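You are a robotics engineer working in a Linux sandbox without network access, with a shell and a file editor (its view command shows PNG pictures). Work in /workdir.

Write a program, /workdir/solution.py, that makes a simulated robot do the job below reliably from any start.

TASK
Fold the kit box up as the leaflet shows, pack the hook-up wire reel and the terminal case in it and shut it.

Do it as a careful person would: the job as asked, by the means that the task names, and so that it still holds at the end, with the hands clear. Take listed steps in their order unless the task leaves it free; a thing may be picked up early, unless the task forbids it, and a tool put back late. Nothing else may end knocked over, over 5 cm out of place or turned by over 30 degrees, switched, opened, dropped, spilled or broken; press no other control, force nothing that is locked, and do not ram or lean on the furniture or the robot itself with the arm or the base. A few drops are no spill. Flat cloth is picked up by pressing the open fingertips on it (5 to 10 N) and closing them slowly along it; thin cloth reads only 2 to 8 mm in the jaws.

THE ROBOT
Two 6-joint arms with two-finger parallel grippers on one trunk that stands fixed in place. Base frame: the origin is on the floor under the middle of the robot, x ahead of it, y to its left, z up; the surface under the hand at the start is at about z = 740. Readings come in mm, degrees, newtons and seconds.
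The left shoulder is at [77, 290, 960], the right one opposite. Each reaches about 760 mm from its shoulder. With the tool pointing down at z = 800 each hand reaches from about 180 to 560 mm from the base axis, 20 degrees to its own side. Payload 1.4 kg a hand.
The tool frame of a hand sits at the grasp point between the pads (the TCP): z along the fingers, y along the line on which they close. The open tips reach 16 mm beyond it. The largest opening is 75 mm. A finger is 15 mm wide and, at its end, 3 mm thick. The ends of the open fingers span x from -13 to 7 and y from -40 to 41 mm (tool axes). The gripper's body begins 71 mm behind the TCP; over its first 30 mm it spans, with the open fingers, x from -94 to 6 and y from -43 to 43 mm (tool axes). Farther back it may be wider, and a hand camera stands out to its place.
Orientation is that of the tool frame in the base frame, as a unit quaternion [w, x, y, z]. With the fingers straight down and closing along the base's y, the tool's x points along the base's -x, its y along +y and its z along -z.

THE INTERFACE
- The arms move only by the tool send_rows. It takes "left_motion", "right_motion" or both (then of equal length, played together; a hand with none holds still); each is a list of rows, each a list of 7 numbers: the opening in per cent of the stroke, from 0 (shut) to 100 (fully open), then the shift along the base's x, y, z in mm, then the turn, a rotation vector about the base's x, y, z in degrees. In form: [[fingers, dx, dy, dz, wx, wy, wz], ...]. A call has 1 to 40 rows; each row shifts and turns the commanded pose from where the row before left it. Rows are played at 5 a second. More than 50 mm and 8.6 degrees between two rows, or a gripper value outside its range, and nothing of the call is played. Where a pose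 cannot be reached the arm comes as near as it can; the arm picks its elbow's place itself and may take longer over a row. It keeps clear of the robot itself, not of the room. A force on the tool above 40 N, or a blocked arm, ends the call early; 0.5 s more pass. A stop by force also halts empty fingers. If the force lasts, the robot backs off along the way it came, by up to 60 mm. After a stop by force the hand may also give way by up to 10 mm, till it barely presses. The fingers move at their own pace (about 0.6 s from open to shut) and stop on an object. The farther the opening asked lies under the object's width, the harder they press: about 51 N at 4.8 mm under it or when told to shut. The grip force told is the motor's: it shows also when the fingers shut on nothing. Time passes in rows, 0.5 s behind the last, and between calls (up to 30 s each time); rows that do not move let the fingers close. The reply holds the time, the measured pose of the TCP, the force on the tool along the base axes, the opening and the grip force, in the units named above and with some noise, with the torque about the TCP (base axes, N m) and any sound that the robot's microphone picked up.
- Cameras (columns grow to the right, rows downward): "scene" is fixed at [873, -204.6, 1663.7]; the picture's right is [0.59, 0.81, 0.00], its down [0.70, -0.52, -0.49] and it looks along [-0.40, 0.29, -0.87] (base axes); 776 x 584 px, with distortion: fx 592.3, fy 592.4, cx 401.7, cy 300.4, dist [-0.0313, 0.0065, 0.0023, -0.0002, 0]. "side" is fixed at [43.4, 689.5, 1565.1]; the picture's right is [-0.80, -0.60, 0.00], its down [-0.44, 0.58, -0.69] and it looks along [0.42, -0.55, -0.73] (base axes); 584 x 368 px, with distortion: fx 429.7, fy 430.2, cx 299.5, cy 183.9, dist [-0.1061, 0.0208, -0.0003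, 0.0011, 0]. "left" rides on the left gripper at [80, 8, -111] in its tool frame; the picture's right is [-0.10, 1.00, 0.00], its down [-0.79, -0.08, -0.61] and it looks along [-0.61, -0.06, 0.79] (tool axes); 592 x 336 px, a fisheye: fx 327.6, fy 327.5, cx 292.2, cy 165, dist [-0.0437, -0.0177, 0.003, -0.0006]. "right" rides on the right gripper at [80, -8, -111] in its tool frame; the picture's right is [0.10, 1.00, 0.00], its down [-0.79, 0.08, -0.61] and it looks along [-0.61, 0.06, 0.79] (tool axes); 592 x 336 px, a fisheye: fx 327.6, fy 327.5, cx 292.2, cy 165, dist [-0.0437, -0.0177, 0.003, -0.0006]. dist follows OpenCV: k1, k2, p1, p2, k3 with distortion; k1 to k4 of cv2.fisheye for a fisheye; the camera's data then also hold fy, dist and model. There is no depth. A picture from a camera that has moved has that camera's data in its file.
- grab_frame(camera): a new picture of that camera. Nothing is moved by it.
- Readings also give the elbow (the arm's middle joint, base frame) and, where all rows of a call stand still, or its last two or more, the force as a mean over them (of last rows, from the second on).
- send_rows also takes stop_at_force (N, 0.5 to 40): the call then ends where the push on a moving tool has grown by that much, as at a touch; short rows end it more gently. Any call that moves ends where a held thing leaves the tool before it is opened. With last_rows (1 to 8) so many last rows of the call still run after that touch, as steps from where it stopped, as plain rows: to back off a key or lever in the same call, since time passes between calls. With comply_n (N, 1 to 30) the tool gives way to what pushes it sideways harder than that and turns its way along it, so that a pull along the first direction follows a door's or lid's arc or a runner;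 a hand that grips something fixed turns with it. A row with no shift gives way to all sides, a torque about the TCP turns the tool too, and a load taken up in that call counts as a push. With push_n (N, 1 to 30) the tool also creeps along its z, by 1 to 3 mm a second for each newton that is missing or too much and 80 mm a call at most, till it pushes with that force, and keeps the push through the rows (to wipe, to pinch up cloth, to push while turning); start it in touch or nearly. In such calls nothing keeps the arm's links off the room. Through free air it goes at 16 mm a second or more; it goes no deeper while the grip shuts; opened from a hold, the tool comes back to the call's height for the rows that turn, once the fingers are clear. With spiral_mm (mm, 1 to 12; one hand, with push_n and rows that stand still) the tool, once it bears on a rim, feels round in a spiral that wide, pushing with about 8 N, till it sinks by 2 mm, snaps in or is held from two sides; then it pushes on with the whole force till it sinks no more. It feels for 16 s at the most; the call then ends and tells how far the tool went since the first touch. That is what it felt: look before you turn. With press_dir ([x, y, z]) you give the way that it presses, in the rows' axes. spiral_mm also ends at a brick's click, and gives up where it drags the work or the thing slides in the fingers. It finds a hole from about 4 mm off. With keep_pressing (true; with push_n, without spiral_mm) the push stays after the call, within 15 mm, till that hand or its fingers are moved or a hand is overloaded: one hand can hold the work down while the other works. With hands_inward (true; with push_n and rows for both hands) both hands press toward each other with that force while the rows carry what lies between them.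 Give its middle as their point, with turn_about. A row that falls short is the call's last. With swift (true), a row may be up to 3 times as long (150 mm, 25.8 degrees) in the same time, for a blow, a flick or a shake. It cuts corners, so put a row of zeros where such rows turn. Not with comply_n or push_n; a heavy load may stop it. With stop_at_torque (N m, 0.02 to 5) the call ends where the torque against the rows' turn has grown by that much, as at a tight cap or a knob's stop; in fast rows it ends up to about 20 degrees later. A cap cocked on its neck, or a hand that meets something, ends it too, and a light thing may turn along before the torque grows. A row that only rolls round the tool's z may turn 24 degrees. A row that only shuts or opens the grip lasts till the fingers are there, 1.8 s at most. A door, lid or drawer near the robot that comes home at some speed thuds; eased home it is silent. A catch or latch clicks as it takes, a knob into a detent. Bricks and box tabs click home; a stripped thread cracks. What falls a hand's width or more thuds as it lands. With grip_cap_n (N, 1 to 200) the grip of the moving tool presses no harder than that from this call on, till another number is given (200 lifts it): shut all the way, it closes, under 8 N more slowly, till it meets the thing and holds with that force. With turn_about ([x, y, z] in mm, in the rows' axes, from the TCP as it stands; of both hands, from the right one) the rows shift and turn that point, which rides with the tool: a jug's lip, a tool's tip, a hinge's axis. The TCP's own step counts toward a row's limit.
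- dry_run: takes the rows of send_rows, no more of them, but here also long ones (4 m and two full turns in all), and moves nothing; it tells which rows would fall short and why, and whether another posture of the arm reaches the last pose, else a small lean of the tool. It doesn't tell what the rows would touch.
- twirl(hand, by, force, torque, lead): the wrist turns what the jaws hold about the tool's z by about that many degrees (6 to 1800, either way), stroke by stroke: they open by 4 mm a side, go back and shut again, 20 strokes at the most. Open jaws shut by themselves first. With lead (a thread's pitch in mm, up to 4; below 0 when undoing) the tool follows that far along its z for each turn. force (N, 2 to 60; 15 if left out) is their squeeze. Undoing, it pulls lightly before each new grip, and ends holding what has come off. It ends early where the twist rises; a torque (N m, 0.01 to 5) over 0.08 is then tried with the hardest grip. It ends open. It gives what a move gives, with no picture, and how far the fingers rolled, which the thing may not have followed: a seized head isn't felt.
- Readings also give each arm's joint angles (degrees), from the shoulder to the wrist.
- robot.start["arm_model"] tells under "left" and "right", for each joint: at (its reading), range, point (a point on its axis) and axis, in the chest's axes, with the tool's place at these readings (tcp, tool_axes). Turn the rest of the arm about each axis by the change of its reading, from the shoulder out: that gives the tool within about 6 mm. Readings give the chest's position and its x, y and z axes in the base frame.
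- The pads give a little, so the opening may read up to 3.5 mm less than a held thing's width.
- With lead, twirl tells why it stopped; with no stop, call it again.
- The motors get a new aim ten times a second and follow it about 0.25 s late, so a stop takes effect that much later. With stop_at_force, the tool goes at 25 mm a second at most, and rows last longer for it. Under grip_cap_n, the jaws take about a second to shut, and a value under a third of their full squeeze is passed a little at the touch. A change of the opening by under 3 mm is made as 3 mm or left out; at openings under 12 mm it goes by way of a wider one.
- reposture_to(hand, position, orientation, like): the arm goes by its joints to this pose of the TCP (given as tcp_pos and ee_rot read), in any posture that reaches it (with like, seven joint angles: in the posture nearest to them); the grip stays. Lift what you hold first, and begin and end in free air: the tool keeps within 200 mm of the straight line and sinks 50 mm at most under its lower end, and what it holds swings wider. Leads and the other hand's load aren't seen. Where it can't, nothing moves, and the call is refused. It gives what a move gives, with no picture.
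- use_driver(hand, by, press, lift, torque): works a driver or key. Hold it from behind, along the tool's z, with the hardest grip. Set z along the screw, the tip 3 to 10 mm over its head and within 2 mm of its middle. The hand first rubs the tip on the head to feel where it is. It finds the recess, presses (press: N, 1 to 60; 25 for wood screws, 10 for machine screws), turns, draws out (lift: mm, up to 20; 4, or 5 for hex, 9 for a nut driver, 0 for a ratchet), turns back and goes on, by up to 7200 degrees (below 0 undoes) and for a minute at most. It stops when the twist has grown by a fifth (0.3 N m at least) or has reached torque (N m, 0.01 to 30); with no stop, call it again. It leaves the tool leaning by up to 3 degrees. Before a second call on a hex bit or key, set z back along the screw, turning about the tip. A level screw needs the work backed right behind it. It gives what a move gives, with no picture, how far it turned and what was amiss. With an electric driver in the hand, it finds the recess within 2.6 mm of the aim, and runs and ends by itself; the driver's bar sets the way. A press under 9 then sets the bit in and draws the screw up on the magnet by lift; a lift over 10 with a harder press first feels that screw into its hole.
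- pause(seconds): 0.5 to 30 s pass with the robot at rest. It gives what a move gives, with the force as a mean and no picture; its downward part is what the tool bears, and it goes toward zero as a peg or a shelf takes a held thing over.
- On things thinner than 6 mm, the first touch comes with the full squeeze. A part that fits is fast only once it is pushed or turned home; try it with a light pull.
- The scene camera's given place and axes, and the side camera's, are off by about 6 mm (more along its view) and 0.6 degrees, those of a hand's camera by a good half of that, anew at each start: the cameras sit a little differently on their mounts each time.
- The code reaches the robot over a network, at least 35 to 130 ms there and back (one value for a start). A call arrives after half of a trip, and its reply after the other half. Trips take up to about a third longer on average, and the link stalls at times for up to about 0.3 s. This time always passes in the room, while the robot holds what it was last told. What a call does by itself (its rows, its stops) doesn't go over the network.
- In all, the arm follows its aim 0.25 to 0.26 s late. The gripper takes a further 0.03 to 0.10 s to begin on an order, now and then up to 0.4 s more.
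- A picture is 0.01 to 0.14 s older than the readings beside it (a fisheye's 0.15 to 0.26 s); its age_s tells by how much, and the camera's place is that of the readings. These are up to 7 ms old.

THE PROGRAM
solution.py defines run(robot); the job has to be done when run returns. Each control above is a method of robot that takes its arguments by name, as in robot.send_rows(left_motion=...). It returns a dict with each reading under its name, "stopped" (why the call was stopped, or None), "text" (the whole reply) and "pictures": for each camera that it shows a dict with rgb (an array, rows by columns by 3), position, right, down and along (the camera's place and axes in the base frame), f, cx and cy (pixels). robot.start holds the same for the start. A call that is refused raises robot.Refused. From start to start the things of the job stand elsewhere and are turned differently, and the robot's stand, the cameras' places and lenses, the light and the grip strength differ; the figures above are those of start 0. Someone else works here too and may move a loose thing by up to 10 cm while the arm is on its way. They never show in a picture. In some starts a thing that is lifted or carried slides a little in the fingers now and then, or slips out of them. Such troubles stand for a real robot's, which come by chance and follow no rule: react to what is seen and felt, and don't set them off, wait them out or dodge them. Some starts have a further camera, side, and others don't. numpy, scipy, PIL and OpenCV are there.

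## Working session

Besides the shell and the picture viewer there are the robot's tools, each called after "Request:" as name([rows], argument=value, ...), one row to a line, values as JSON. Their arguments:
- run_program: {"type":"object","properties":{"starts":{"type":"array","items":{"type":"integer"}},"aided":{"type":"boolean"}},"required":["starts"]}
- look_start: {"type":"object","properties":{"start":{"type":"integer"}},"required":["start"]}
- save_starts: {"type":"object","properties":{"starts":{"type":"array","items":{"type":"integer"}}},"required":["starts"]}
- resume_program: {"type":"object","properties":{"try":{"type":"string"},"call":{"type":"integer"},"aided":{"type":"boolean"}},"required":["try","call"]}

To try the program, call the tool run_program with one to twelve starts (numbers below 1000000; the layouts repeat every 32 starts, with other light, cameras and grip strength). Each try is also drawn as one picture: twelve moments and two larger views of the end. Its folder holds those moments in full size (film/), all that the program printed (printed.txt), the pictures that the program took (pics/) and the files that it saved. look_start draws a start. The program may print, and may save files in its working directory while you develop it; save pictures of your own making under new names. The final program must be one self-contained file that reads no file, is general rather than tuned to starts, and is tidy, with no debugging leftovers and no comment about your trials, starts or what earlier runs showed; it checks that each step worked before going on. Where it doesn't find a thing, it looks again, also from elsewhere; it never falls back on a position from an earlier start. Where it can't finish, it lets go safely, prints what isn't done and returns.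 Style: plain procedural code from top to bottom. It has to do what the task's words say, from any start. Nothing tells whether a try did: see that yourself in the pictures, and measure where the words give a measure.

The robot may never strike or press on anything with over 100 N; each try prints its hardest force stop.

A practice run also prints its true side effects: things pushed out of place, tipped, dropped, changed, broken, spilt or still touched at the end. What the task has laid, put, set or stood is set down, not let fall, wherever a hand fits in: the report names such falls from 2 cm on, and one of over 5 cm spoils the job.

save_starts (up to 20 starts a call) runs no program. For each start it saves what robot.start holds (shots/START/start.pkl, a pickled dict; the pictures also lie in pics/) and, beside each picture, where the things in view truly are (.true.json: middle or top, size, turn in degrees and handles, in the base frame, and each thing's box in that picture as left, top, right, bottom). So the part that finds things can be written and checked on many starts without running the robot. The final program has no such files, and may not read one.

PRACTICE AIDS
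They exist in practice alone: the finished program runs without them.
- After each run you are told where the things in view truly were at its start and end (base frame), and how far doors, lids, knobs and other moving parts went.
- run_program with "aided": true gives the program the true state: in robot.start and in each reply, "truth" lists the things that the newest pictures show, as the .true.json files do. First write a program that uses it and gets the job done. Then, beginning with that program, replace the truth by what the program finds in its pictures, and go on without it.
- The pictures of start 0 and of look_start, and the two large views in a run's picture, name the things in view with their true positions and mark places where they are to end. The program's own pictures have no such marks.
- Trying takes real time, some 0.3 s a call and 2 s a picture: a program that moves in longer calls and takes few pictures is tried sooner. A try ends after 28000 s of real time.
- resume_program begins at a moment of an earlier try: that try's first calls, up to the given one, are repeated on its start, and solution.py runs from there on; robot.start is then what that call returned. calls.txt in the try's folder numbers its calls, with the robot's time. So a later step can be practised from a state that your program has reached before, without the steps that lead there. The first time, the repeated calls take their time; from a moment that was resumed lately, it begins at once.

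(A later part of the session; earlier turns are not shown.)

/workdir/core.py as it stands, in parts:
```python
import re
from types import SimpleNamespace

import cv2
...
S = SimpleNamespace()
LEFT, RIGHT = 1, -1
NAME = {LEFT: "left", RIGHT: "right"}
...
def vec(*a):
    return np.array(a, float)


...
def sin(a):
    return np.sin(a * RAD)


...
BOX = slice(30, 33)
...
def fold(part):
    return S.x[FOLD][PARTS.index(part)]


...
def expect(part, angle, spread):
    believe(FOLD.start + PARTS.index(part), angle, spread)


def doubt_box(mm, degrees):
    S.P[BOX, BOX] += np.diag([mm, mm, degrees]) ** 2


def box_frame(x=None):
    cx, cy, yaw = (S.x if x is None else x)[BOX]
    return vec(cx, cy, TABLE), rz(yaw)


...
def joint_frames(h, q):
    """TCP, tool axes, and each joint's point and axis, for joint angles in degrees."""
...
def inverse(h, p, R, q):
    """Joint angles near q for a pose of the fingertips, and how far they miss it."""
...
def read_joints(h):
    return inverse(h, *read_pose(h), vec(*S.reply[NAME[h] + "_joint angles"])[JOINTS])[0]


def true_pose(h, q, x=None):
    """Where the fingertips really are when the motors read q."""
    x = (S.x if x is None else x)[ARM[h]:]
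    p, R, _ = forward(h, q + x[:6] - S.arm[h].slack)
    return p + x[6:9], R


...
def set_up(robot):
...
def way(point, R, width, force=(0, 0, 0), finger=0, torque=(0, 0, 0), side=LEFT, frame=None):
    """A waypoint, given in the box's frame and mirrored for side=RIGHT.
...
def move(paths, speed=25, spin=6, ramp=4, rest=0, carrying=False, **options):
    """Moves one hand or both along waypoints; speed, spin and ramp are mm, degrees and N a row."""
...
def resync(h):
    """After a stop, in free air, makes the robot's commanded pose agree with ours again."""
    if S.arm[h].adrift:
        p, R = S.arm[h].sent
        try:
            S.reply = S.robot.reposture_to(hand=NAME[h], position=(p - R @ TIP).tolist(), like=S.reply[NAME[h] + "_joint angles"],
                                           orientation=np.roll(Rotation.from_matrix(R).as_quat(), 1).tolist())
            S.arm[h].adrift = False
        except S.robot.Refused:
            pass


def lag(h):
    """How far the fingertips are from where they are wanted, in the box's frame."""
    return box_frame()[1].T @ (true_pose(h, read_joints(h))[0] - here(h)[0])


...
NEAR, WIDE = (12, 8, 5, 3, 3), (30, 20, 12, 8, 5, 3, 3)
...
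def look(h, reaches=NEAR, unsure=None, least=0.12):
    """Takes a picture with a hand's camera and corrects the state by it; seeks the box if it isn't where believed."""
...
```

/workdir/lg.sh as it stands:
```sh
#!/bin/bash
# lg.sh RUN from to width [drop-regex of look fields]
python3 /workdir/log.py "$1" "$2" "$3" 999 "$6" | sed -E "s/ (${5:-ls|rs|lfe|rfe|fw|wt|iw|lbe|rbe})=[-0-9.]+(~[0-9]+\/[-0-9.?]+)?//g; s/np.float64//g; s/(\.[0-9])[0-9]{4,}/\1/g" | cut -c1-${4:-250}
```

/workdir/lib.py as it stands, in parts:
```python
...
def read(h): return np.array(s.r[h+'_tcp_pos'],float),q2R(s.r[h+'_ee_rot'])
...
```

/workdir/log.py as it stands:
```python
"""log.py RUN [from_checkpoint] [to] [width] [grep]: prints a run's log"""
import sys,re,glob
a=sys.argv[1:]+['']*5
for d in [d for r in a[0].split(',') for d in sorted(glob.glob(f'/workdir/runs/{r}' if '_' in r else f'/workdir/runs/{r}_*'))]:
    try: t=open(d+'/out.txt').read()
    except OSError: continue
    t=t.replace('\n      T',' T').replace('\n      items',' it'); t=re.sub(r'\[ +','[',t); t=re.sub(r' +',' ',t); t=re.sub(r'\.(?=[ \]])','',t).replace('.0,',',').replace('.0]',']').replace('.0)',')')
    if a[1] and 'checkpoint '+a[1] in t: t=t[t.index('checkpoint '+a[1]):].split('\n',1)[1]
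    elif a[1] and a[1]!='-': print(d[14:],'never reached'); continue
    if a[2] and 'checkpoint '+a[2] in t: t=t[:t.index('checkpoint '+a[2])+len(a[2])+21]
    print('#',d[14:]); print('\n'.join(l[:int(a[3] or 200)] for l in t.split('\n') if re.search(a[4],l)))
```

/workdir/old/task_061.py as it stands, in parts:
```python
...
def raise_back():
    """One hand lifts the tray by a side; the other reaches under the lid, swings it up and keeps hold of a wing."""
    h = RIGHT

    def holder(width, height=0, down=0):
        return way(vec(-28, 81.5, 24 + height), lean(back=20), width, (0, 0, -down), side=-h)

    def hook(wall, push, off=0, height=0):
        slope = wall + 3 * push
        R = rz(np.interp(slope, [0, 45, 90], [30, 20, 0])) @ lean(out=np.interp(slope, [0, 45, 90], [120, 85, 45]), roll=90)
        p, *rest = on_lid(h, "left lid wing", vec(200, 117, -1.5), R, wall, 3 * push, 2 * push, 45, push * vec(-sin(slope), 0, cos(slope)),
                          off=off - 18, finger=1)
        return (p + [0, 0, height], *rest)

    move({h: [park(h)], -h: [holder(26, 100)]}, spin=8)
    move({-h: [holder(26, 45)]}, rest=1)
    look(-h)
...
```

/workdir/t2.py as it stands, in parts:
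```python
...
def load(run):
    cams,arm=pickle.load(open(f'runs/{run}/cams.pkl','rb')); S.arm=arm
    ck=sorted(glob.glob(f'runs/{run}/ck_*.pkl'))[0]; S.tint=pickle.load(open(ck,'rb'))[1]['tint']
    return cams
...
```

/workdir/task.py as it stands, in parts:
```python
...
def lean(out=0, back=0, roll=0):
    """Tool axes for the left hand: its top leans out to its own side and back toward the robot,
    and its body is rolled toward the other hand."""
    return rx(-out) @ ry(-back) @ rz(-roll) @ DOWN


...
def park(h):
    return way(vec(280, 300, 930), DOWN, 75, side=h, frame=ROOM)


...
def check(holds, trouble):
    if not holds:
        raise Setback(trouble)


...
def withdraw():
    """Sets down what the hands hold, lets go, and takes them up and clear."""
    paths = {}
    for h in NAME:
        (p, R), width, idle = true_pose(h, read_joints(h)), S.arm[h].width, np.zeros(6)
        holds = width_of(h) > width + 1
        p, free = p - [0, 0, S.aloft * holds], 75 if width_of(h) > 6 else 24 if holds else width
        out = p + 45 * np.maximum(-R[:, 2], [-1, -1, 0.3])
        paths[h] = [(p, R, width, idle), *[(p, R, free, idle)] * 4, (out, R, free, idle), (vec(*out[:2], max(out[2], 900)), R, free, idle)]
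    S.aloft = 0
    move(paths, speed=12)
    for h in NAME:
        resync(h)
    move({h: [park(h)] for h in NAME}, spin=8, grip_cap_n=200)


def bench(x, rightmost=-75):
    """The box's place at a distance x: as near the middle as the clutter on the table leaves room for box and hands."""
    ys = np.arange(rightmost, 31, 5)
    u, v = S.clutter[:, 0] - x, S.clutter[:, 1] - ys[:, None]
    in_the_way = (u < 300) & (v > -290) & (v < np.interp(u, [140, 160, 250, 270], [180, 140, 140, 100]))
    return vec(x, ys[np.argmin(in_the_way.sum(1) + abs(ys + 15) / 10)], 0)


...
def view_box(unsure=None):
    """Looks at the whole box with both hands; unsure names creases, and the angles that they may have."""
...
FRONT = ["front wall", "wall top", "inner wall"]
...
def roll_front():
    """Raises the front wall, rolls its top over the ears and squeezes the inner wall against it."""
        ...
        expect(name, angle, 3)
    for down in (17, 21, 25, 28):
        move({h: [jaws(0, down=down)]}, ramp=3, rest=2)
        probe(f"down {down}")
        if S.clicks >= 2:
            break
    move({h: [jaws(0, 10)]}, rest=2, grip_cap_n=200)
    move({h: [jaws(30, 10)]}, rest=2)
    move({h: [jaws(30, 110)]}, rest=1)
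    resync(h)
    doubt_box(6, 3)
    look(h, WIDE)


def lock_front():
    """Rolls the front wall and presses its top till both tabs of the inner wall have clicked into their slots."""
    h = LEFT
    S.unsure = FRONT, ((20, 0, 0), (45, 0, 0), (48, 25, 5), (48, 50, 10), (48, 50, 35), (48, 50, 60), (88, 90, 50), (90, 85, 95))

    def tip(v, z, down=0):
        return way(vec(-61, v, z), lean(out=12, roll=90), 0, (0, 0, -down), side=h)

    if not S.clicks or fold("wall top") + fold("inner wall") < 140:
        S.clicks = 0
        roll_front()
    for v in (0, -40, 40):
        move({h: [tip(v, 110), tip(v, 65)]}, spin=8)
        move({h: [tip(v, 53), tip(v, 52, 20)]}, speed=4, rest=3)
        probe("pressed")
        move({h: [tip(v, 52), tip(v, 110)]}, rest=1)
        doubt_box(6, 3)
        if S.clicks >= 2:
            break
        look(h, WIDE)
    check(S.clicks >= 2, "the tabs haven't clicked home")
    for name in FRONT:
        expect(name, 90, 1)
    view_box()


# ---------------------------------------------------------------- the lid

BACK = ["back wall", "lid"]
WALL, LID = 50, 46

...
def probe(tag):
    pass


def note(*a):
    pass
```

```bash
cd /workdir && ./lg.sh 065_start39 tip_tray lock_front 260 | tail -22; ./lg.sh 065_start33 tip_tray lock_front 260 | tail -12
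```

```text
# 065_start39
[241] (88, 8, 8, 2.7, 26) l: tip[-75 23 79.1] lag[1.9 1 -2.2] F[-4.4 1.3 0.9] w25.9 T bw=0.1 box=(456, -29, 741, -1, 0)
[243] (90, 35, 12, 4.2) l: tip[-67.3 21.8 68 ] lag[2 -0.2 -2.1] F[-4.7 0.3 3.6] w52.1 T
[245] (90, 68, 19, 4.2, 52, 3) l: tip[-59.6 20.6 51.3] lag[0.4 -1.4 1.6] F[-3 2 7.6] w52.5 T
[247] back 0 l: tip[-58.7 21.3 47.7] lag[-2.6 -0.7 8.3] F[-3.4 2.1 11.4] w52.1 T
[249] back 12 l: tip[-62.9 19.1 46 ] lag[5.2 -2.9 6.7] F[1.3 -0.1 4.3] w52.5 T
[251] back -2 l: tip[-63 23.3 30.7] lag[-8.8 1.3 -8.6] F[-1 -1.8 3.3] w52.5 T
[253] down l: tip[-66.2 22.1 23 ] lag[-5.8 0.1 -3.5] F[0.6 0.8 3 ] w40.2 T
[257] deep l: tip[-57 27.9 10.8] lag[-6.5 5.9 -3.2] F[-2.5 1.4 2.3] w34.6 T box=(451, -29, 741, 0, 0)
[260] squeezed l: tip[-63.4 25.4 9.4] lag[-0.4 3.4 -4.6] F[0.6 0.4 -1.1] w8.8 T box=(458, -31, 742, -1, 0)
[262] down 17 T box=(457, -31, 742, -1, 0)
[264] down 21 T
[266] !! ['heard: click, click']
[266] down 25 T
[271] look l 113/154 off0.00 box [458.2 -38.8 -1.4] err [1.2 -7.8 -0.4]
[273] pressed T box=(429, -26, 742, -1, 0)
[277] look l 201/228 off0.00 box [425.9 -26.5 -0.7] err [-3.1 -0.5 0.3]
[278] look r 221/272 off0.00 box [425.7 -27.9 -1.1] err [-3.3 -1.9 -0.1]
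== checkpoint lock_front call 278 
[254] down l: tip[-63 20 28.5] lag[-2.6 -2 2 ] F[1.3 1 4.6] w39.8 T
[258] deep l: tip[-57.2 23.6 9.3] lag[-6.7 1.6 -4.7] F[-0.7 0.1 3 ] w34.3 T box=(436, -75, 741, 0, 0)
[261] squeezed l: tip[-63.6 22.4 8.7] lag[-0.6 0.4 -5.3] F[0.5 -0.9 0.1] w9.0 T box=(442, -77, 742, -1, 0)
[263] down 17 T box=(441, -77, 742, -1, 0)
[265] down 21 T
[267] !! ['heard: click, click']
[267] down 25 T 
[272] look l 113/152 off0.00 box [454.3 -76.2 -0.7] err [12.3 0.8 0.3]
[274] pressed T box=(442, -77, 741, -1, 0)
[278] look l 225/296 off0.00 box [450.4 -70.8 -0.3] err [10.4 5.2 0.7]
[279] look r 216/262 off0.00 box [448.9 -72.3 -0.8] err [8.9 3.7 0.2]
== checkpoint lock_front call 279 
```

```bash
cd /workdir && for s in 38 39 33 34 35; do ./lg.sh 065_start$s tip_tray lock_front 230 "lbe|rbe" | tail -11 | cut -c1-230 | grep -v "look r"; echo; done
```

```text
[243] deep l: tip[-52 22.4 13.8] lag[-1.5 0.4 -0.2] F[-0.2 0.3 2.9] w34.6 T iw=51.2 wt=96.5 box=(454, -56, 741, 0, 0)
[246] squeezed l: tip[-56.6 20.8 14 ] lag[6.4 -1.2 0 ] F[2.1 -1.4 -0.3] w9.0 T bw=-0.9 fw=89.8 iw=106.6 ls=88.5 rs=88.5 wt=73.6 box=(461, -58, 743, -1, 1)
[248] down 17 T iw=105.6 wt=74.7 box=(460, -58, 743, -1, 1)
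[250] down 21 T iw=103.6 wt=76.8
[252] !! ['heard: click, click']
[252] down 25 T iw=100.0 wt=80.4 box=(460, -58, 742, -1, 1)
[257] look l 115/153 off0.00 box [459.3 -67.2 -1.7] err [-0.7 -9.2 -0.7] ls=90~1/88.7 rs=87~1/88.7 lfe=90~3/89.6 rfe=90~3/89.6 fw=90~3/89.5 wt=80~3/80.3 iw=100~3/98.7
[259] pressed T bw=0.0 iw=98.7 box=(433, -54, 741, -1, 0)
[263] look l 224/266 off0.00 box [430.1 -58.5 -1.2] err [-2.9 -4.5 -0.2] ls=91~1/88.7 rs=88~1/88.7 lfe=90~3/89.6 rfe=87~1/89.6 fw=90~1/89.5 wt=90~1/80.3 iw=90~1/98.7
== checkpoint lock_front call 264 

[257] deep l: tip[-57 27.9 10.8] lag[-6.5 5.9 -3.2] F[-2.5 1.4 2.3] w34.6 T iw=51.2 wt=95.4 box=(451, -29, 741, 0, 0)
[260] squeezed l: tip[-63.4 25.4 9.4] lag[-0.4 3.4 -4.6] F[0.6 0.4 -1.1] w8.8 T fw=89.8 iw=107.3 ls=88.5 rs=88.5 wt=72.9 box=(458, -31, 742, -1, 0)
[262] down 17 T iw=105.3 wt=75.0 box=(457, -31, 742, -1, 0)
[264] down 21 T iw=101.9 wt=78.5
[266] !! ['heard: click, click']
[266] down 25 T iw=99.8 wt=80.7
[271] look l 113/154 off0.00 box [458.2 -38.8 -1.4] err [1.2 -7.8 -0.4] ls=89~1/88.7 rs=87~1/88.7 lfe=90~3/89.6 rfe=90~3/89.6 fw=90~3/89.5 wt=80~3/80.2 iw=100~3/98.8
[273] pressed T iw=98.8 box=(429, -26, 742, -1, 0)
[277] look l 201/228 off0.00 box [425.9 -26.5 -0.7] err [-3.1 -0.5 0.3] ls=88~1/88.7 rs=87~1/88.7 lfe=90~3/89.6 rfe=87~2/89.6 fw=90~1/89.5 wt=90~1/80.3 iw=90~1/98.8
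== checkpoint lock_front call 278 

[258] deep l: tip[-57.2 23.6 9.3] lag[-6.7 1.6 -4.7] F[-0.7 0.1 3 ] w34.3 T fw=88.5 iw=53.8 lfe=89.6 rfe=89.6 wt=96.5 box=(436, -75, 741, 0, 0)
[261] squeezed l: tip[-63.6 22.4 8.7] lag[-0.6 0.4 -5.3] F[0.5 -0.9 0.1] w9.0 T fw=89.8 iw=106.1 ls=88.5 rs=88.5 wt=74.1 box=(442, -77, 742, -1, 0)
[263] down 17 T iw=104.2 wt=76.2 box=(441, -77, 742, -1, 0)
[265] down 21 T iw=100.6 wt=79.8
[267] !! ['heard: click, click']
[267] down 25 T 
[272] look l 113/152 off0.00 box [454.3 -76.2 -0.7] err [12.3 0.8 0.3] ls=89~1/88.7 rs=87~1/88.7 lfe=90~3/89.6 rfe=90~3/89.6 fw=90~3/89.5 wt=80~3/80.2 iw=100~3/98.8
[274] pressed T fw=90.5 iw=87.5 lfe=90.4 ls=89.6 rfe=90.4 rs=89.6 wt=92.5 box=(442, -77, 741, -1, 0)
[278] look l 225/296 off0.00 box [450.4 -70.8 -0.3] err [10.4 5.2 0.7] ls=92~1/89.7 rs=88~1/89.7 lfe=89~2/89.6 rfe=87~1/89.6 fw=90~1/89.4 wt=90~1/93.1 iw=90~1/86.0
== checkpoint lock_front call 279 

[227] deep l: tip[-56.6 24.8 9 ] lag[-6.1 2.8 -5 ] F[0.1 0.3 2.2] w34.3 T fw=88.5 iw=53.8 lfe=89.6 rfe=89.6 wt=96.5 box=(436, -30, 741, 0, 0)
[230] squeezed l: tip[-63.5 23.9 9.9] lag[-0.5 1.9 -4.1] F[0.9 -0.5 -0.9] w9.0 T fw=89.8 iw=107.1 ls=88.5 rs=88.5 wt=73.1 box=(441, -30, 742, -1, 0)
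[232] down 17 T iw=106.1 wt=74.1
[234] down 21 T iw=104.1 wt=76.2
[236] !! ['heard: click, click']
[236] down 25 T iw=100.3 wt=80.2
[241] look l 119/150 off0.00 box [453.8 -35.4 -1.2] err [12.8 -5.4 -0.2] ls=89~1/88.8 rs=88~1/88.8 lfe=90~3/89.6 rfe=90~3/89.6 fw=90~3/89.5 wt=80~3/79.9 iw=100~3/99.1
[243] pressed T fw=90.5 iw=86.4 lfe=90.4 ls=89.6 rfe=90.4 rs=89.6 wt=92.8 box=(441, -30, 741, -1, 0)
[247] look l 225/261 off0.00 box [451.6 -30.1 -0.9] err [10.6 -0.1 0.1] ls=89~1/89.7 rs=88~1/89.7 lfe=89~1/89.6 rfe=88~1/89.6 fw=90~1/89.4 wt=90~1/93.4 iw=90~1/85.7
== checkpoint lock_front call 248 

[223] down l: tip[-65.7 24.1 24.2] lag[-5.3 2.1 -2.3] F[1.6 0.7 4 ] w40.1 T iw=55.0 lfe=89.6 rfe=89.8
[227] deep l: tip[-55.7 25.5 13.2] lag[-5.2 3.5 -0.8] F[-0.5 0.6 4 ] w34.3 T iw=49.6 wt=96.1 box=(443, -32, 741, 0, 0)
[230] squeezed l: tip[-61.1 23.9 11.3] lag[1.9 1.9 -2.7] F[0.8 -0.2 -1.3] w8.8 T fw=89.9 iw=107.8 ls=88.5 rs=88.4 wt=72.3 box=(451, -34, 742, -1, 0)
[232] down 17 T iw=104.7 wt=75.6
[234] !! ['heard: click, click']
[234] down 21 T iw=100.1 wt=80.3
[239] look l 120/162 off0.00 box [458.7 -38.2 -1.1] err [7.7 -4.2 -0.1] ls=90~1/88.7 rs=88~1/88.7 lfe=90~3/89.6 rfe=90~3/89.6 fw=90~3/89.5 wt=80~3/80.1 iw=100~3/98.9
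[241] pressed T iw=88.2 ls=89.5 rs=89.5 wt=92.4 box=(450, -34, 742, -1, 0)
[245] look l 221/272 off0.00 box [454.2 -32.2 -0.9] err [5.2 0.8 0.1] ls=90~1/89.6 rs=88~1/89.6 lfe=88~1/89.6 rfe=88~1/89.6 fw=90~1/89.4 wt=90~1/93.0 iw=90~1/86.2
== checkpoint lock_front call 246 
```

```bash
cd /workdir && cat > t7.py <<'EOF'
import pickle,sys,numpy as np
from core import *
np.set_printoptions(precision=1,suppress=True,linewidth=200)
import glob
for run in sys.argv[2:]:
    try: cams,arm=pickle.load(open(f'runs/{run}/cams.pkl','rb'))
    except Exception as e: print(run,e); continue
    S.arm=arm
    for c in cams:
        if c['tag']==sys.argv[1]:
            S.x=c['x']; S.reply=c['reply']
            for h in NAME: S.arm[h].slack=c['slack'][h]
            h=LEFT; o,B=box_frame()
            p,R=true_pose(h,read_joints(h))
            print(run,c['n'],'tip',B.T@(p-o),'F',S.reply['left_contact_force'],'box',S.x[BOX],c['truth'].get('kit box',{}).get('centre'),{k:v for k,v in c['ang'].items() if k in('wall top','inner wall')})
EOF
python3 t7.py pressed $(ls runs | grep -E '^06[0-9]_start'); ls runs/065_start38/pics | sed -n '1,400p' | grep -E '^2[56]'
```

```text
061_start0 255 tip [-63.1  -0.8  51.3] F [0.1, 0.2, 24.6] box [458.3 -21.6  -1. ] [449.0, -22.0, 741.0] {'wall top': 91.1, 'inner wall': 88.1}
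061_start16 281 tip [-63.4   0.3  52.2] F [0.9, -0.6, 24.8] box [457.8 -16.1  -1.3] [462.0, -10.0, 742.0] {'wall top': 90.5, 'inner wall': 88.6}
061_start27 350 tip [-63.1  -0.   50.3] F [-0.7, -0.3, 23.1] box [458.  -22.8  -1.3] [466.0, -17.0, 741.0] {'inner wall': 88.4, 'wall top': 90.7}
061_start27 355 tip [-62.8 -39.6  50.5] F [-1.0, 0.5, 24.2] box [458.8 -21.2  -1.4] [466.0, -17.0, 742.0] {'inner wall': 86.7, 'wall top': 92.4}
061_start27 360 tip [-64.1  41.   47.2] F [0.3, -1.5, 22.8] box [459.1 -21.6  -1.5] [466.0, -17.0, 742.0] {'inner wall': 86.3, 'wall top': 94.2}
061_start27 398 tip [-62.6   0.7  49.4] F [-0.4, 0.2, 24.0] box [457.3 -23.   -1.5] [465.0, -17.0, 741.0] {'inner wall': 85.0, 'wall top': 94.1}
061_start27 403 tip [-63.  -38.8  47.5] F [0.3, -1.5, 22.4] box [458.2 -21.8  -1.6] [464.0, -17.0, 741.0] {'inner wall': 84.4, 'wall top': 94.8}
061_start27 408 tip [-64.   41.   47.2] F [-0.7, -1.2, 24.2] box [457.7 -22.1  -1.8] [464.0, -17.0, 741.0] {'inner wall': 84.3, 'wall top': 94.8}
061_start5 237 tip [-62.9   2.1  50.8] F [0.4, -1.3, 23.7] box [460.6 -46.9  -0.4] [456.0, -44.0, 742.0] {'wall top': 91.4, 'inner wall': 87.8}
062_start5 [Errno 2] No such file or directory: 'runs/062_start5/cams.pkl'
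063_start5 418 tip [-80.8   5.9  63.6] F [0.0, -0.4, -0.9] box [404.1 -21.1   0.2] [304.0, -4.0, 741.0] {'wall top': 91.5, 'inner wall': 87.7}
064_start5 442 tip [-83.5   6.8  62.1] F [1.5, -1.2, -1.2] box [402.1 -22.2  -1.9] [398.0, -23.0, 741.0] {'wall top': 91.5, 'inner wall': 87.7}
065_start33 275 tip [-62.   -1.8  50.3] F [-0.2, 0.1, 23.8] box [454.3 -76.2  -0.7] [442.0, -77.0, 741.0] {'wall top': 92.5, 'inner wall': 87.5}
065_start33 452 tip [-84.1   8.7  62.3] F [0.4, -0.8, -1.0] box [405.5 -18.6  -2.2] [392.0, -24.0, 741.0] {'wall top': 92.8, 'inner wall': 86.3}
065_start34 244 tip [-62.3   1.2  52.5] F [-0.3, 0.2, 25.0] box [453.8 -35.4  -1.2] [441.0, -30.0, 741.0] {'inner wall': 86.4, 'wall top': 92.8}
065_start34 424 tip [-84.8   9.2  61.8] F [2.0, -1.2, -1.4] box [403.5 -11.2  -2.9] [387.0, -11.0, 741.0] {'inner wall': 86.0, 'wall top': 93.1}
065_start35 242 tip [-61.5   3.3  50.4] F [0.1, -0.7, 24.2] box [458.7 -38.2  -1.1] [450.0, -34.0, 742.0] {'wall top': 92.4, 'inner wall': 88.2}
065_start35 419 tip [-84.6   8.2  61.6] F [0.4, -1.0, -0.7] box [404.1 -18.8  -2.2] [394.0, -19.0, 741.0] {'wall top': 92.6, 'inner wall': 86.5}
065_start38 260 tip [-78.4  18.5   6.1] F [0.4, -1.4, 11.8] box [459.3 -67.2  -1.7] [433.0, -54.0, 741.0] {'wall top': 80.3, 'inner wall': 98.7}
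065_start38 454 tip [-85.7   8.4  62.3] F [-0.1, -1.2, -0.1] box [405.  -17.8  -2.8] [404.0, -15.0, 741.0] {'wall top': 80.6, 'inner wall': 98.4}
065_start39 274 tip [-81.7  19.9   6.8] F [0.8, -0.7, 12.2] box [458.2 -38.8  -1.4] [429.0, -26.0, 742.0] {'inner wall': 98.8, 'wall top': 80.3}
065_start39 454 tip [-84.6   8.6  61. ] F [0.9, -1.8, -0.7] box [400.3  -9.7  -1.1] [397.0, -7.0, 741.0] {'inner wall': 98.6, 'wall top': 80.5}
250_left.json
250_left.png
254_right.json
254_right.png
259_scene.json
259_scene.png
263_right.json
263_right.png
```

```bash
cd /workdir && tail -22 runs/065_start36/out.txt | cut -c1-420; ./lg.sh 065_start38 fold_wingL fold_wingR 260
```

```text
== checkpoint fold_earLb call 179 t=310.0 cpu=23
[182]   look r 193/278 off0.00 box [344.  -13.2  -3. ] err [11.  -0.2 -0. ] ls=87~0/84.9 rs=86~0/84.4 lfe=-9~0/-7.4 lbe=85~0/86.2 rbe=84~1/85.9
[183] !! ["right hand out of reach, approached as far as the arm can: row 5 (row 5: the arm would meet the robot's body; short by 6.0 mm and 0.0 degrees)"]
[183] SETBACK a pose is out of reach ['shift_tray:452', 'move:345']
      T lbe=86.2
[185] !! ["right hand out of reach, approached as far as the arm can: row 1 (row 1: the arm would meet the robot's body; short by 8.0 mm and 1.0 degrees)"]
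[185] SETBACK a pose is out of reach ['withdraw:54', 'move:345']
      T 
      items [([289.0, -269.0, 749.0], -14.0, 0), ([290.0, 230.0, 749.0], 22.0, 0)]
      items [([289.0, -269.0, 749.0], -14.0, 0), ([290.0, 230.0, 749.0], 22.0, 0)]
      items [([289.0, -269.0, 749.0], -14.0, 0), ([290.0, 230.0, 749.0], 22.0, 0)]
      items [([289.0, -269.0, 749.0], -14.0, 0), ([290.0, 230.0, 749.0], 22.0, 0)]
[198]   look l 196/223 off0.00 box [346.5 -12.9  -2.9] err [13.5  0.1  0.1] ls=87~0/84.9 lfe=-9~0/-7.4 lbe=85~0/86.2 rbe=84~0/85.9
[199]   look r 205/237 off0.00 box [345.6 -12.8  -3.2] err [12.6  0.2 -0.2] ls=87~0/84.9 lfe=-9~0/-7.4 lbe=85~0/86.2 rbe=84~0/85.9
[202]   look r 190/270 off0.00 box [344.2 -12.9  -3.2] err [11.2  0.1 -0.2] ls=87~0/84.9 lfe=-9~0/-7.4 lbe=84~0/86.2 rbe=84~0/85.9
[203] !! ["right hand out of reach, approached as far as the arm can: row 6 (row 6: the arm would meet the robot's body; short by 3.0 mm and 0.0 degrees)"]
[203] SETBACK a pose is out of reach ['shift_tray:452', 'move:345']
      T 
FAILED GiveUp('it went wrong too often') ['attempt:896']
[205] !! ["right hand out of reach, approached as far as the arm can: row 1 (row 1: the arm would meet the robot's body; short by 7.0 mm and 1.0 degrees)"]
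withdraw failed a pose is out of reach
      T lbe=86.2 lfe=-7.4 ls=84.9 rbe=85.9 rfe=-5.7 rs=84.4 box=(333.0, -13.0, 741.0, -3.0, 0)
# 065_start38
[329] pinched l: tip[101.6 43.7 164.7] lag[0.7 -1.3 -0.5] F[0.2 0.3 0.5] w2.2 r: tip[-80.4 -120.5 172.8] lag[-0.2 0 -2.3] F[0.7 -0.1 0.1] w74.6 T l=43.7 box=(377, -42, 742, 0, 1)
[334] pinched l: tip[83.4 46 166.1] lag[-0.4 1 -1.9] F[1.2 0.4 -0.7] w2.2 r: tip[86.6 -101.7 116 ] lag[-2.1 0.3 -5.3] F[-0.2 0.1 0.9] w2.6 T bw=49.2 l=46.1 box=(376, -43, 742, 0, 0)
[336] twisted l: tip[85.8 45.1 167 ] lag[2.1 0.1 -1 ] F[1.2 -0.9 -1.1] w2.2 r: tip[67.7 -61.3 116 ] lag[-0.9 1 -3.1] F[-1.5 -0.6 -0.1] w2.6 T rlw=124.3 box=(379, -44, 742, 0, 1)
[341] regrip l: tip[84.8 44.5 168.1] lag[1 -0.5 0.1] F[0.9 0.8 -0.5] w2.2 r: tip[81.9 -103.7 106.5] lag[-2.5 -1.7 -2.7] F[0.5 -0.3 -0.9] w43.5 T lf=1.1 rlw=72.8 box=(377, -45, 743, 0, 1)
[343] swept l: tip[84 42.9 168.5] lag[0.2 -2.1 0.5] F[1.8 1.8 0.8] w2.2 r: tip[75.7 -50.1 108.2] lag[-2.7 3.9 -0.4] F[0.5 -1.7 -0.3] w32.0 T lf=-0.0 rlw=136.6 box=(381, -48, 743, 1, 1)
[345] squeezed 11.2 l: tip[86 43.7 168.2] lag[2.3 -1.3 0.3] F[0.2 -0.2 -0.9] w2.9 r: tip[78.5 -47.3 107 ] lag[-6.3 0.7 -2.3] F[-2 0.5 1.4] w31.7 T l=44.8 lf=1.8 rlw=132.3 box=(380, -50, 742, 2, 1)
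[346] SETBACK the wing hasn't gone into the jaws ['fold_wing:752', 'squeeze_wing:735', 'check:37'] T 
[351] look l 149/264 off0.00 box [375.5 -54.7 2.3] err [-4.5 -5.7 -0.7] l=46~1/44.8 llw=87~1/92.7 rlw=74~1/76.1 lf=0~0/1.4
[352] look r 118/222 off0.00 box [375.2 -54.5 2.2] err [-4.8 -5.5 -0.8] l=47~1/44.8 llw=87~1/92.7 rlw=75~1/76.1 lf=0~0/1.4
[355] pinched l: tip[99 45.1 163.6] lag[-1.4 0.1 -1.6] F[-1.7 1.2 0.3] w2.2 r: tip[-90 -107.5 176.8] lag[-0.6 -0.1 1.9] F[-0.1 0.6 -0.2] w74.6 T bw=45.9 lf=-0.8 rlw=76.1 box=(379, -49, 742, 3, 0)
[358] regrip l: tip[82.4 44.1 165.7] lag[-1.3 -0.9 -2.3] F[1.5 -0.6 -1.7] w2.2 r: tip[84.4 -104.3 106.4] lag[-0 -2.3 -2.8] F[0.9 -0.9 -1.3] w42.6 T bw=48.5 l=46.7 lf=-0.0 box=(375, -46, 742, 0, 0)
[360] swept l: tip[81 43.8 167.4] lag[-2.7 -1.2 -0.6] F[1.9 2.7 -1.1] w2.2 r: tip[76.7 -53.3 108.6] lag[-1.8 0.7 0 ] F[-0.5 -3.2 0.2] w31.0 T bw=49.5 rlw=140.5 box=(376, -45, 742, 0, 0)
[362] squeezed 2.8 l: tip[82.8 45 166.9] lag[-1 -0 -1.1] F[2.1 0.2 -1.5] w2.6 r: tip[82.2 -49.5 107.6] lag[-2.7 -1.5 -1.7] F[-1.5 -1.7 0.4] w12.8 T l=45.2 lf=1.3 rlw=160.8 box=(375, -44, 742, 0, 0)
[366] let go r: tip[81.1 -135.6 108.1] lag[-1.8 -0.6 -1 ] F[-1.8 0.8 -0.4] w33.6 T bw=46.0 lf=0.1 rlw=88.4 box=(377, -45, 741, 0, 0)
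[369] look l 140/257 off0.00 box [371.9 -50.6 0 ] err [-5.1 -5.6 0 ] bw=45~1/? l=46~1/44.8 llw=87~1/92.7 rlw=88~2/88.4
[370] look r 128/240 off0.00 box [371.8 -50.6 -0.3] err [-5.2 -5.6 -0.3] bw=44~1/? l=47~1/44.8 llw=87~1/92.7 rlw=87~1/88.4
== checkpoint fold_wingR call 370 
```

```bash
cd /workdir && cat study.py; grep -n "def shift_tray" -A22 old/task_061.py
```

```text
"""offline: nominal pipeline at a bench -> reach, gaps, hand clouds"""
import sys,pickle,traceback
import core,task,clear,shots
from core import *
np.set_printoptions(precision=0,suppress=True,linewidth=200)
class Fake:
    start=pickle.load(open('/workdir/shots/0/start.pkl','rb'))
    def send_rows(s,**kw): return s.start
    pause=reposture_to=send_rows
rows0=core.rows_to; G=SimpleNamespace(lines=len(sys.argv)>3,aside=None)
def where(): return ([0]+[f.lineno for f in traceback.extract_stack() if f.filename.endswith("task.py")])[-1]
def rows(h,*a):
    try: r=rows0(h,*a)
    except Setback:
        G.bad.add((G.step,NAME[h][0],where())); return np.zeros(7)
    q,miss=inverse(h,*S.arm[h].sent,S.arm[h].q); G.cm[h]=q
    if miss>2: G.bad.add((G.step,NAME[h][0],'cmd',where()))
    G.log.append((G.step+(f":{where()}" if G.lines else ""),h,dict(G.cm),{k:(S.arm[k].q.copy(),S.arm[k].width) for k in NAME},np.r_[S.x[30:]])); return r
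rj0=core.read_joints; core.rows_to=rows; core.read_joints=lambda h: S.arm[h].q if hasattr(S.arm[h],"q") else rj0(h)
task.look=task.picture=lambda *a,**k: None; task.find_fingertips=lambda c: True; task.check=lambda *a: None
task.width_of=lambda h: 6
task.seek_item=lambda name,cams,mid,*a: vec(*mid)
from dev import job_names
Fake.start['text']='heard: click'
def simulate(n,first='survey',last=None):
    T=shots.load(n); set_up(Fake()); b=T['kit box']; S.x[BOX]=*b['centre'][:2],b['yaw']+90
    P=grid((450,760,10),(-380,220,10),(TABLE,TABLE,1)); L=(P-[*STANDS[n][:2],TABLE])@rz(STANDS[n][2]); S.clutter=P[(L[:,0]>0)&(L[:,1]>0)]
    S.item={k:vec(*T[k]['centre'][:2],(T[k]['yaw']+90)*(k==task.CASE)) for k in (task.REEL,task.CASE)}
    G.bad=set(); G.log=[]; G.cm={h:S.arm[h].q for h in NAME}; G.step='park'
    move({h:[task.park(h)] for h in NAME}); G.log=[]
    names=job_names(task.JOB)
    for G.step,(_,f,*args) in list(zip(names,task.JOB))[names.index(first):names.index(last)+1 if last else None]:
        if G.step!='map_table': f(*args)
        if G.step=='clear_itemcase': G.aside=list(S.item.values())
    return G
def report(G,every=6):
    out={}
    for step,h,cm,tr,x in G.log[::every]:
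        C={k:clear.cloud(k,cm[k],tr[k][1]) for k in NAME}; c=C[h]
        d=np.hypot(np.maximum(c[:,0]-150,0),np.maximum(c[:,2]-850,0))-c[:,3]+20*(c[:,4]>=2)
        m=np.minimum(cm[h]-S.arm[h].range[:,0],S.arm[h].range[:,1]-cm[h])
        P=joint_frames(h,cm[h])[2]; ext=np.linalg.norm(P[3]-P[1])
        new=[clear.gap(C[1],C[-1])[0],round(d.min()),(round(m.min()),NAME[h][0],int(m.argmin())+1),(-round(ext),NAME[h][0])]
        out[step]=[min(a,b) for a,b in zip(out.get(step,new),new)]
    return out
STANDS=pickle.load(open('stands.pkl','rb')); STANDS.update({5:vec(650,265,3),14:vec(755,190,16),24:vec(615,230,16),27:vec(650,150,8),28:vec(500,170,10)})
def stand_gap(P,st):
    L=(P[:,:3]-[*st[:2],TABLE])@rz(st[2]); d,s,z=L.T
    face=-d*cos(30.7)+z*sin(30.7); back=(d-175)*0.995+z*0.1
    return np.hypot(np.maximum(-s,0),np.hypot(np.maximum(np.maximum(face,back),0),np.maximum(z-252,0)))+np.minimum(0,np.maximum(np.maximum(face,back),np.maximum(-s,z-252)))-P[:,3]
def clouds(G,every=5,hand=LEFT):
    out={}
    for step,h,cm,tr,x in G.log[::every]:
        c=clear.cloud(hand,*tr[hand])[::3,:4]; Rs,ts=panel_frames(x[3:])
        B=np.vstack([np.c_[p[3],np.zeros(len(p[3]))]@Rs[k].T+ts[k] for k,p in enumerate(PANELS.values())])@rz(x[2]).T+[*x[:2],TABLE]
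        out.setdefault(step,[]).append(np.r_[c,np.c_[B,np.zeros(len(B))]])
    return {k:np.vstack(v) for k,v in out.items()}
if __name__=='__main__':
    for n in eval(sys.argv[1]):
        G=simulate(n,last=sys.argv[2] if len(sys.argv)>2 else None); o=[]
        R=report(G,7); C=clouds(G); CR=clouds(G,5,RIGHT)
        for k,P in C.items():
            g,pl,lim,ext=R.get(k,(99,99,(99,),(0,))); st=stand_gap(P,STANDS[n]).min()
            bad=[f'gap{g}']*(g<38)+[f'plat{pl}']*(pl<45)+[f'lim{lim}']*(lim[0]<12)+[f'ext{ext}']*(ext[0]<-495)+[f'stand{st:.0f}']*int(st<15)
            if k.split(':')[0] not in('survey','clear_itemreel','clear_itemcase','packreel','packcase','shut_lid','finish') and G.aside:
                Q=np.r_[P,CR[k]]
                d=min((np.hypot(np.maximum(np.linalg.norm(Q[:,:2]-p[:2],axis=1)-33,0),np.maximum(Q[:,2]-758,0))-Q[:,3]).min() for p in G.aside)
                bad+=[f'item{d:.0f}']*int(d<15)
            if bad: o.append(k+':'+','.join(bad))
        print(n,task.bench(345)[1],task.bench(440)[1],sorted(G.bad),*o,flush=True)
438:def shift_tray(x, rightmost=-75):
439-    """Takes the tray by one side and sets it down at a distance x."""
440-    h, out, to = RIGHT, 90 - fold("right side"), bench(x, rightmost)
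441-
442-    def jaws(width, height=0):
443-        return way(vec(0, 81.5 + (20 + height) * sin(out), 20 + height), lean(out=out, back=10), width, side=h)
444-
445-    move({-h: [park(-h)], h: [jaws(26, 100)]}, spin=8)
446-    move({h: [jaws(26, 50)]}, rest=1)
447-    look(h)
448-    move({h: [jaws(26)]}, speed=10)
449-    move({h: [jaws(0)]}, rest=4)
450-    check_pinch(h)
451-    lifted = jaws(0, 3)
452-    S.x[BOX] = to
453-    move({h: [lifted, jaws(0, 3), jaws(0)]}, speed=8, rest=1, carrying=True)
454-    move({h: [jaws(26), jaws(26), jaws(26, 10), jaws(26, 100)]}, rest=1)
455-    doubt_box(3, 2)
456-    look(h, WIDE)
457-    check(np.all(abs(S.x[BOX] - to) < [15, 15, 7]), "the tray isn't in its place")
458-
459-
460-def tip_tray():
```

```bash
cd /workdir && python3 - <<'EOF'
s=open('task.py').read()
s=s.replace('''    S.aloft = 0
    move(paths, speed=12)
    for h in NAME:''','''    S.aloft = 0
    for stage in zip(*paths.values()):
        with suppress(Setback):
            move({h: [goal] for h, goal in zip(NAME, stage)}, speed=12, rest=2)
    for h in NAME:''')
s=s.replace("[(p, R, width, idle), *[(p, R, free, idle)] * 4, (out","[(p, R, width, idle), (p, R, free, idle), (out")
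s=s.replace('''    h, out, to = RIGHT, 90 - fold("right side"), bench(x, rightmost)

    def jaws(width, height=0):
        return way(vec(-25, 81.5 + (20 + height) * sin(out), 20 + height), lean(out=out, back=18), width, side=h)
''','''    h, out, to = RIGHT, 90 - fold("right side"), bench(x, rightmost)
    u, back = (-25, 18) if fold("back wall") > 30 else (0, 10)

    def jaws(width, height=0):
        return way(vec(u, 81.5 + (20 + height) * sin(out), 20 + height), lean(out=out, back=back), width, side=h)
''')
old=s[s.index("    move({h: [jaws(30, 110)]}, rest=1)\n    resync(h)\n"):s.index("# ---------------------------------------------------------------- the lid")]
new='''    move({h: [jaws(30, 110)]}, rest=1)
    resync(h)


def press_front(v):
    """Presses on the wall top with the width of the fingertips across it; tells whether it bore them."""
    h = LEFT

    def tip(z, down=0):
        return way(vec(-62.5, v, z), lean(out=15), 0, (0, 0, -down), side=h)

    move({h: [tip(110)]}, spin=8, rest=1)
    doubt_box(6, 3)
    look(h, WIDE)
    move({h: [tip(65)]})
    move({h: [tip(53), tip(52, 20)]}, speed=4, rest=3)
    probe("pressed")
    note("pressed", h)
    borne = lag(h)[2] > -12
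    move({h: [tip(52), tip(110)]}, rest=1)
    return borne


def lock_front():
    """Rolls the front wall and presses its top till both tabs of the inner wall have clicked into their slots."""
    S.unsure = FRONT, ((20, 0, 0), (45, 0, 0), (48, 25, 5), (48, 50, 10), (48, 50, 35), (48, 50, 60), (88, 90, 50), (90, 85, 95))
    if not S.clicks or fold("wall top") + fold("inner wall") < 140:
        S.clicks = 0
        roll_front()
    check(any(press_front(v) and S.clicks >= 2 for v in (0, -40, 40)), "the tabs haven't clicked home")
    for name in FRONT:
        expect(name, 90, 1)
    view_box()


'''
s=s.replace(old,new)
open('task.py','w').write(s)
s=open('core.py').read()
s=s.replace("import re\n","import re\nfrom contextlib import suppress\n",1)
s=s.replace('''        try:
            S.reply = S.robot.reposture_to(''','''        with suppress(S.robot.Refused):
            S.reply = S.robot.reposture_to(''').replace('''            S.arm[h].adrift = False
        except S.robot.Refused:
            pass
''','''            S.arm[h].adrift = False
''')
open('core.py','w').write(s)
EOF
grep -n "def resync" -A10 core.py; sed -i 's/^task.width_of=lambda h: 6/task.width_of=lambda h: 6; task.lag=lambda h: np.zeros(3); task.view_box0=task.view_box/' study.py; time python3 study.py "[0,5,27,28]" lock_front
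```

```text
351:def resync(h):
352-    """After a stop, in free air, makes the robot's commanded pose agree with ours again."""
353-    if S.arm[h].adrift:
354-        p, R = S.arm[h].sent
355-        with suppress(S.robot.Refused):
356-            S.reply = S.robot.reposture_to(hand=NAME[h], position=(p - R @ TIP).tolist(), like=S.reply[NAME[h] + "_joint angles"],
357-                                           orientation=np.roll(Rotation.from_matrix(R).as_quat(), 1).tolist())
358-            S.arm[h].adrift = False
359-
360-
361-def lag(h):
0 -15.0 -15.0 []
5 -15.0 -15.0 []
27 -15.0 -15.0 []
28 -15.0 -15.0 []
real	0m21.073s
user	0m21.081s
sys	0m0.116s
```

```bash
cd /workdir && sed -i "s/\"the tabs haven't clicked home\"/\"the inner wall hasn't gone home\"/" task.py && cat > t8.py <<'EOF'
import pickle
from task import *
class F: start=pickle.load(open('/workdir/shots/0/start.pkl','rb'))
set_up(F())
for bx in ((460,-77,0),(470,-90,0),(420,-15,0)):
  for v in (0,-40,40):
    S.x[BOX]=bx
    for z in (110,52,22):
        p,R,*_=way(vec(-62.5,v,z),lean(out=15),0)
        q,m=inverse(LEFT,p,R,S.arm[1].q); P=joint_frames(1,q)[2]
        print(bx,v,z,q.round(),round(m,1),round(np.linalg.norm(P[3]-P[1])),np.minimum(q-S.arm[1].range[:,0],S.arm[1].range[:,1]-q).min().round())
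EOF
python3 t8.py | awk 'NR%3!=2'; cat solution.py
```

```text
(460, -77, 0) 0 110 [41. 56. 49. 65. 79. 42.] 0.0 492 23.0
(460, -77, 0) 0 22 [41. 61. 60. 49. 79. 42.] 0.0 474 39.0
(460, -77, 0) -40 110 [44. 76. 11. 82. 79. 45.] 0.7 516 6.0
(460, -77, 0) -40 22 [44. 70. 42. 57. 79. 45.] 0.0 500 31.0
(460, -77, 0) 40 110 [37. 49. 63. 59. 78. 38.] 0.0 468 29.0
(460, -77, 0) 40 22 [37. 55. 72. 44. 78. 38.] 0.0 450 44.0
(470, -90, 0) 0 110 [41. 64. 35. 71. 79. 42.] 0.0 507 17.0
(470, -90, 0) 0 22 [41. 66. 50. 54. 79. 42.] 0.0 490 34.0
(470, -90, 0) -40 110 [44. 73. 17. 79. 79. 45.] 21.2 516 9.0
(470, -90, 0) -40 22 [44. 84. 15. 71. 79. 45.] 0.3 516 13.0
(470, -90, 0) 40 110 [38. 53. 55. 63. 78. 39.] 0.0 484 25.0
(470, -90, 0) 40 22 [38. 59. 65. 47. 78. 39.] 0.0 466 41.0
(420, -15, 0) 0 110 [38. 37. 83. 51. 78. 39.] 0.0 425 37.0
(420, -15, 0) 0 22 [38. 46. 90. 35. 78. 39.] 0.0 405 53.0
(420, -15, 0) -40 110 [42. 43. 73. 54. 79. 43.] 0.0 449 34.0
(420, -15, 0) -40 22 [42. 50. 81. 38. 79. 43.] 0.0 430 50.0
(420, -15, 0) 40 110 [34. 32. 91. 48. 78. 35.] 0.0 404 40.0
(420, -15, 0) 40 22 [34. 41. 98. 32. 78. 35.] 0.0 383 56.0
import sys; sys.path.insert(0,'/workdir')
from dev import *
import task
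hook(task)
def run(robot):
    run_steps(robot,task.JOB)
```

```bash
cd /workdir && python3 - <<'EOF'
s=open('task.py').read()
s=s.replace('''    h = LEFT

    def tip(z, down=0):
        return way(vec(-62.5, v, z), lean(out=15), 0, (0, 0, -down), side=h)

    move({h: [tip(110)]}, spin=8, rest=1)
''','''    h = RIGHT

    def tip(z, down=0):
        return way(vec(-62.5, v, z), lean(out=15, back=3), 0, (0, 0, -down), side=h)

    move({h: [tip(110)], -h: [park(-h)]}, spin=8, rest=1)
''')
open('task.py','w').write(s)
EOF
python3 study.py "[0,27]" lock_front
```

```text
0 -15.0 -15.0 []
27 -15.0 -15.0 []
```

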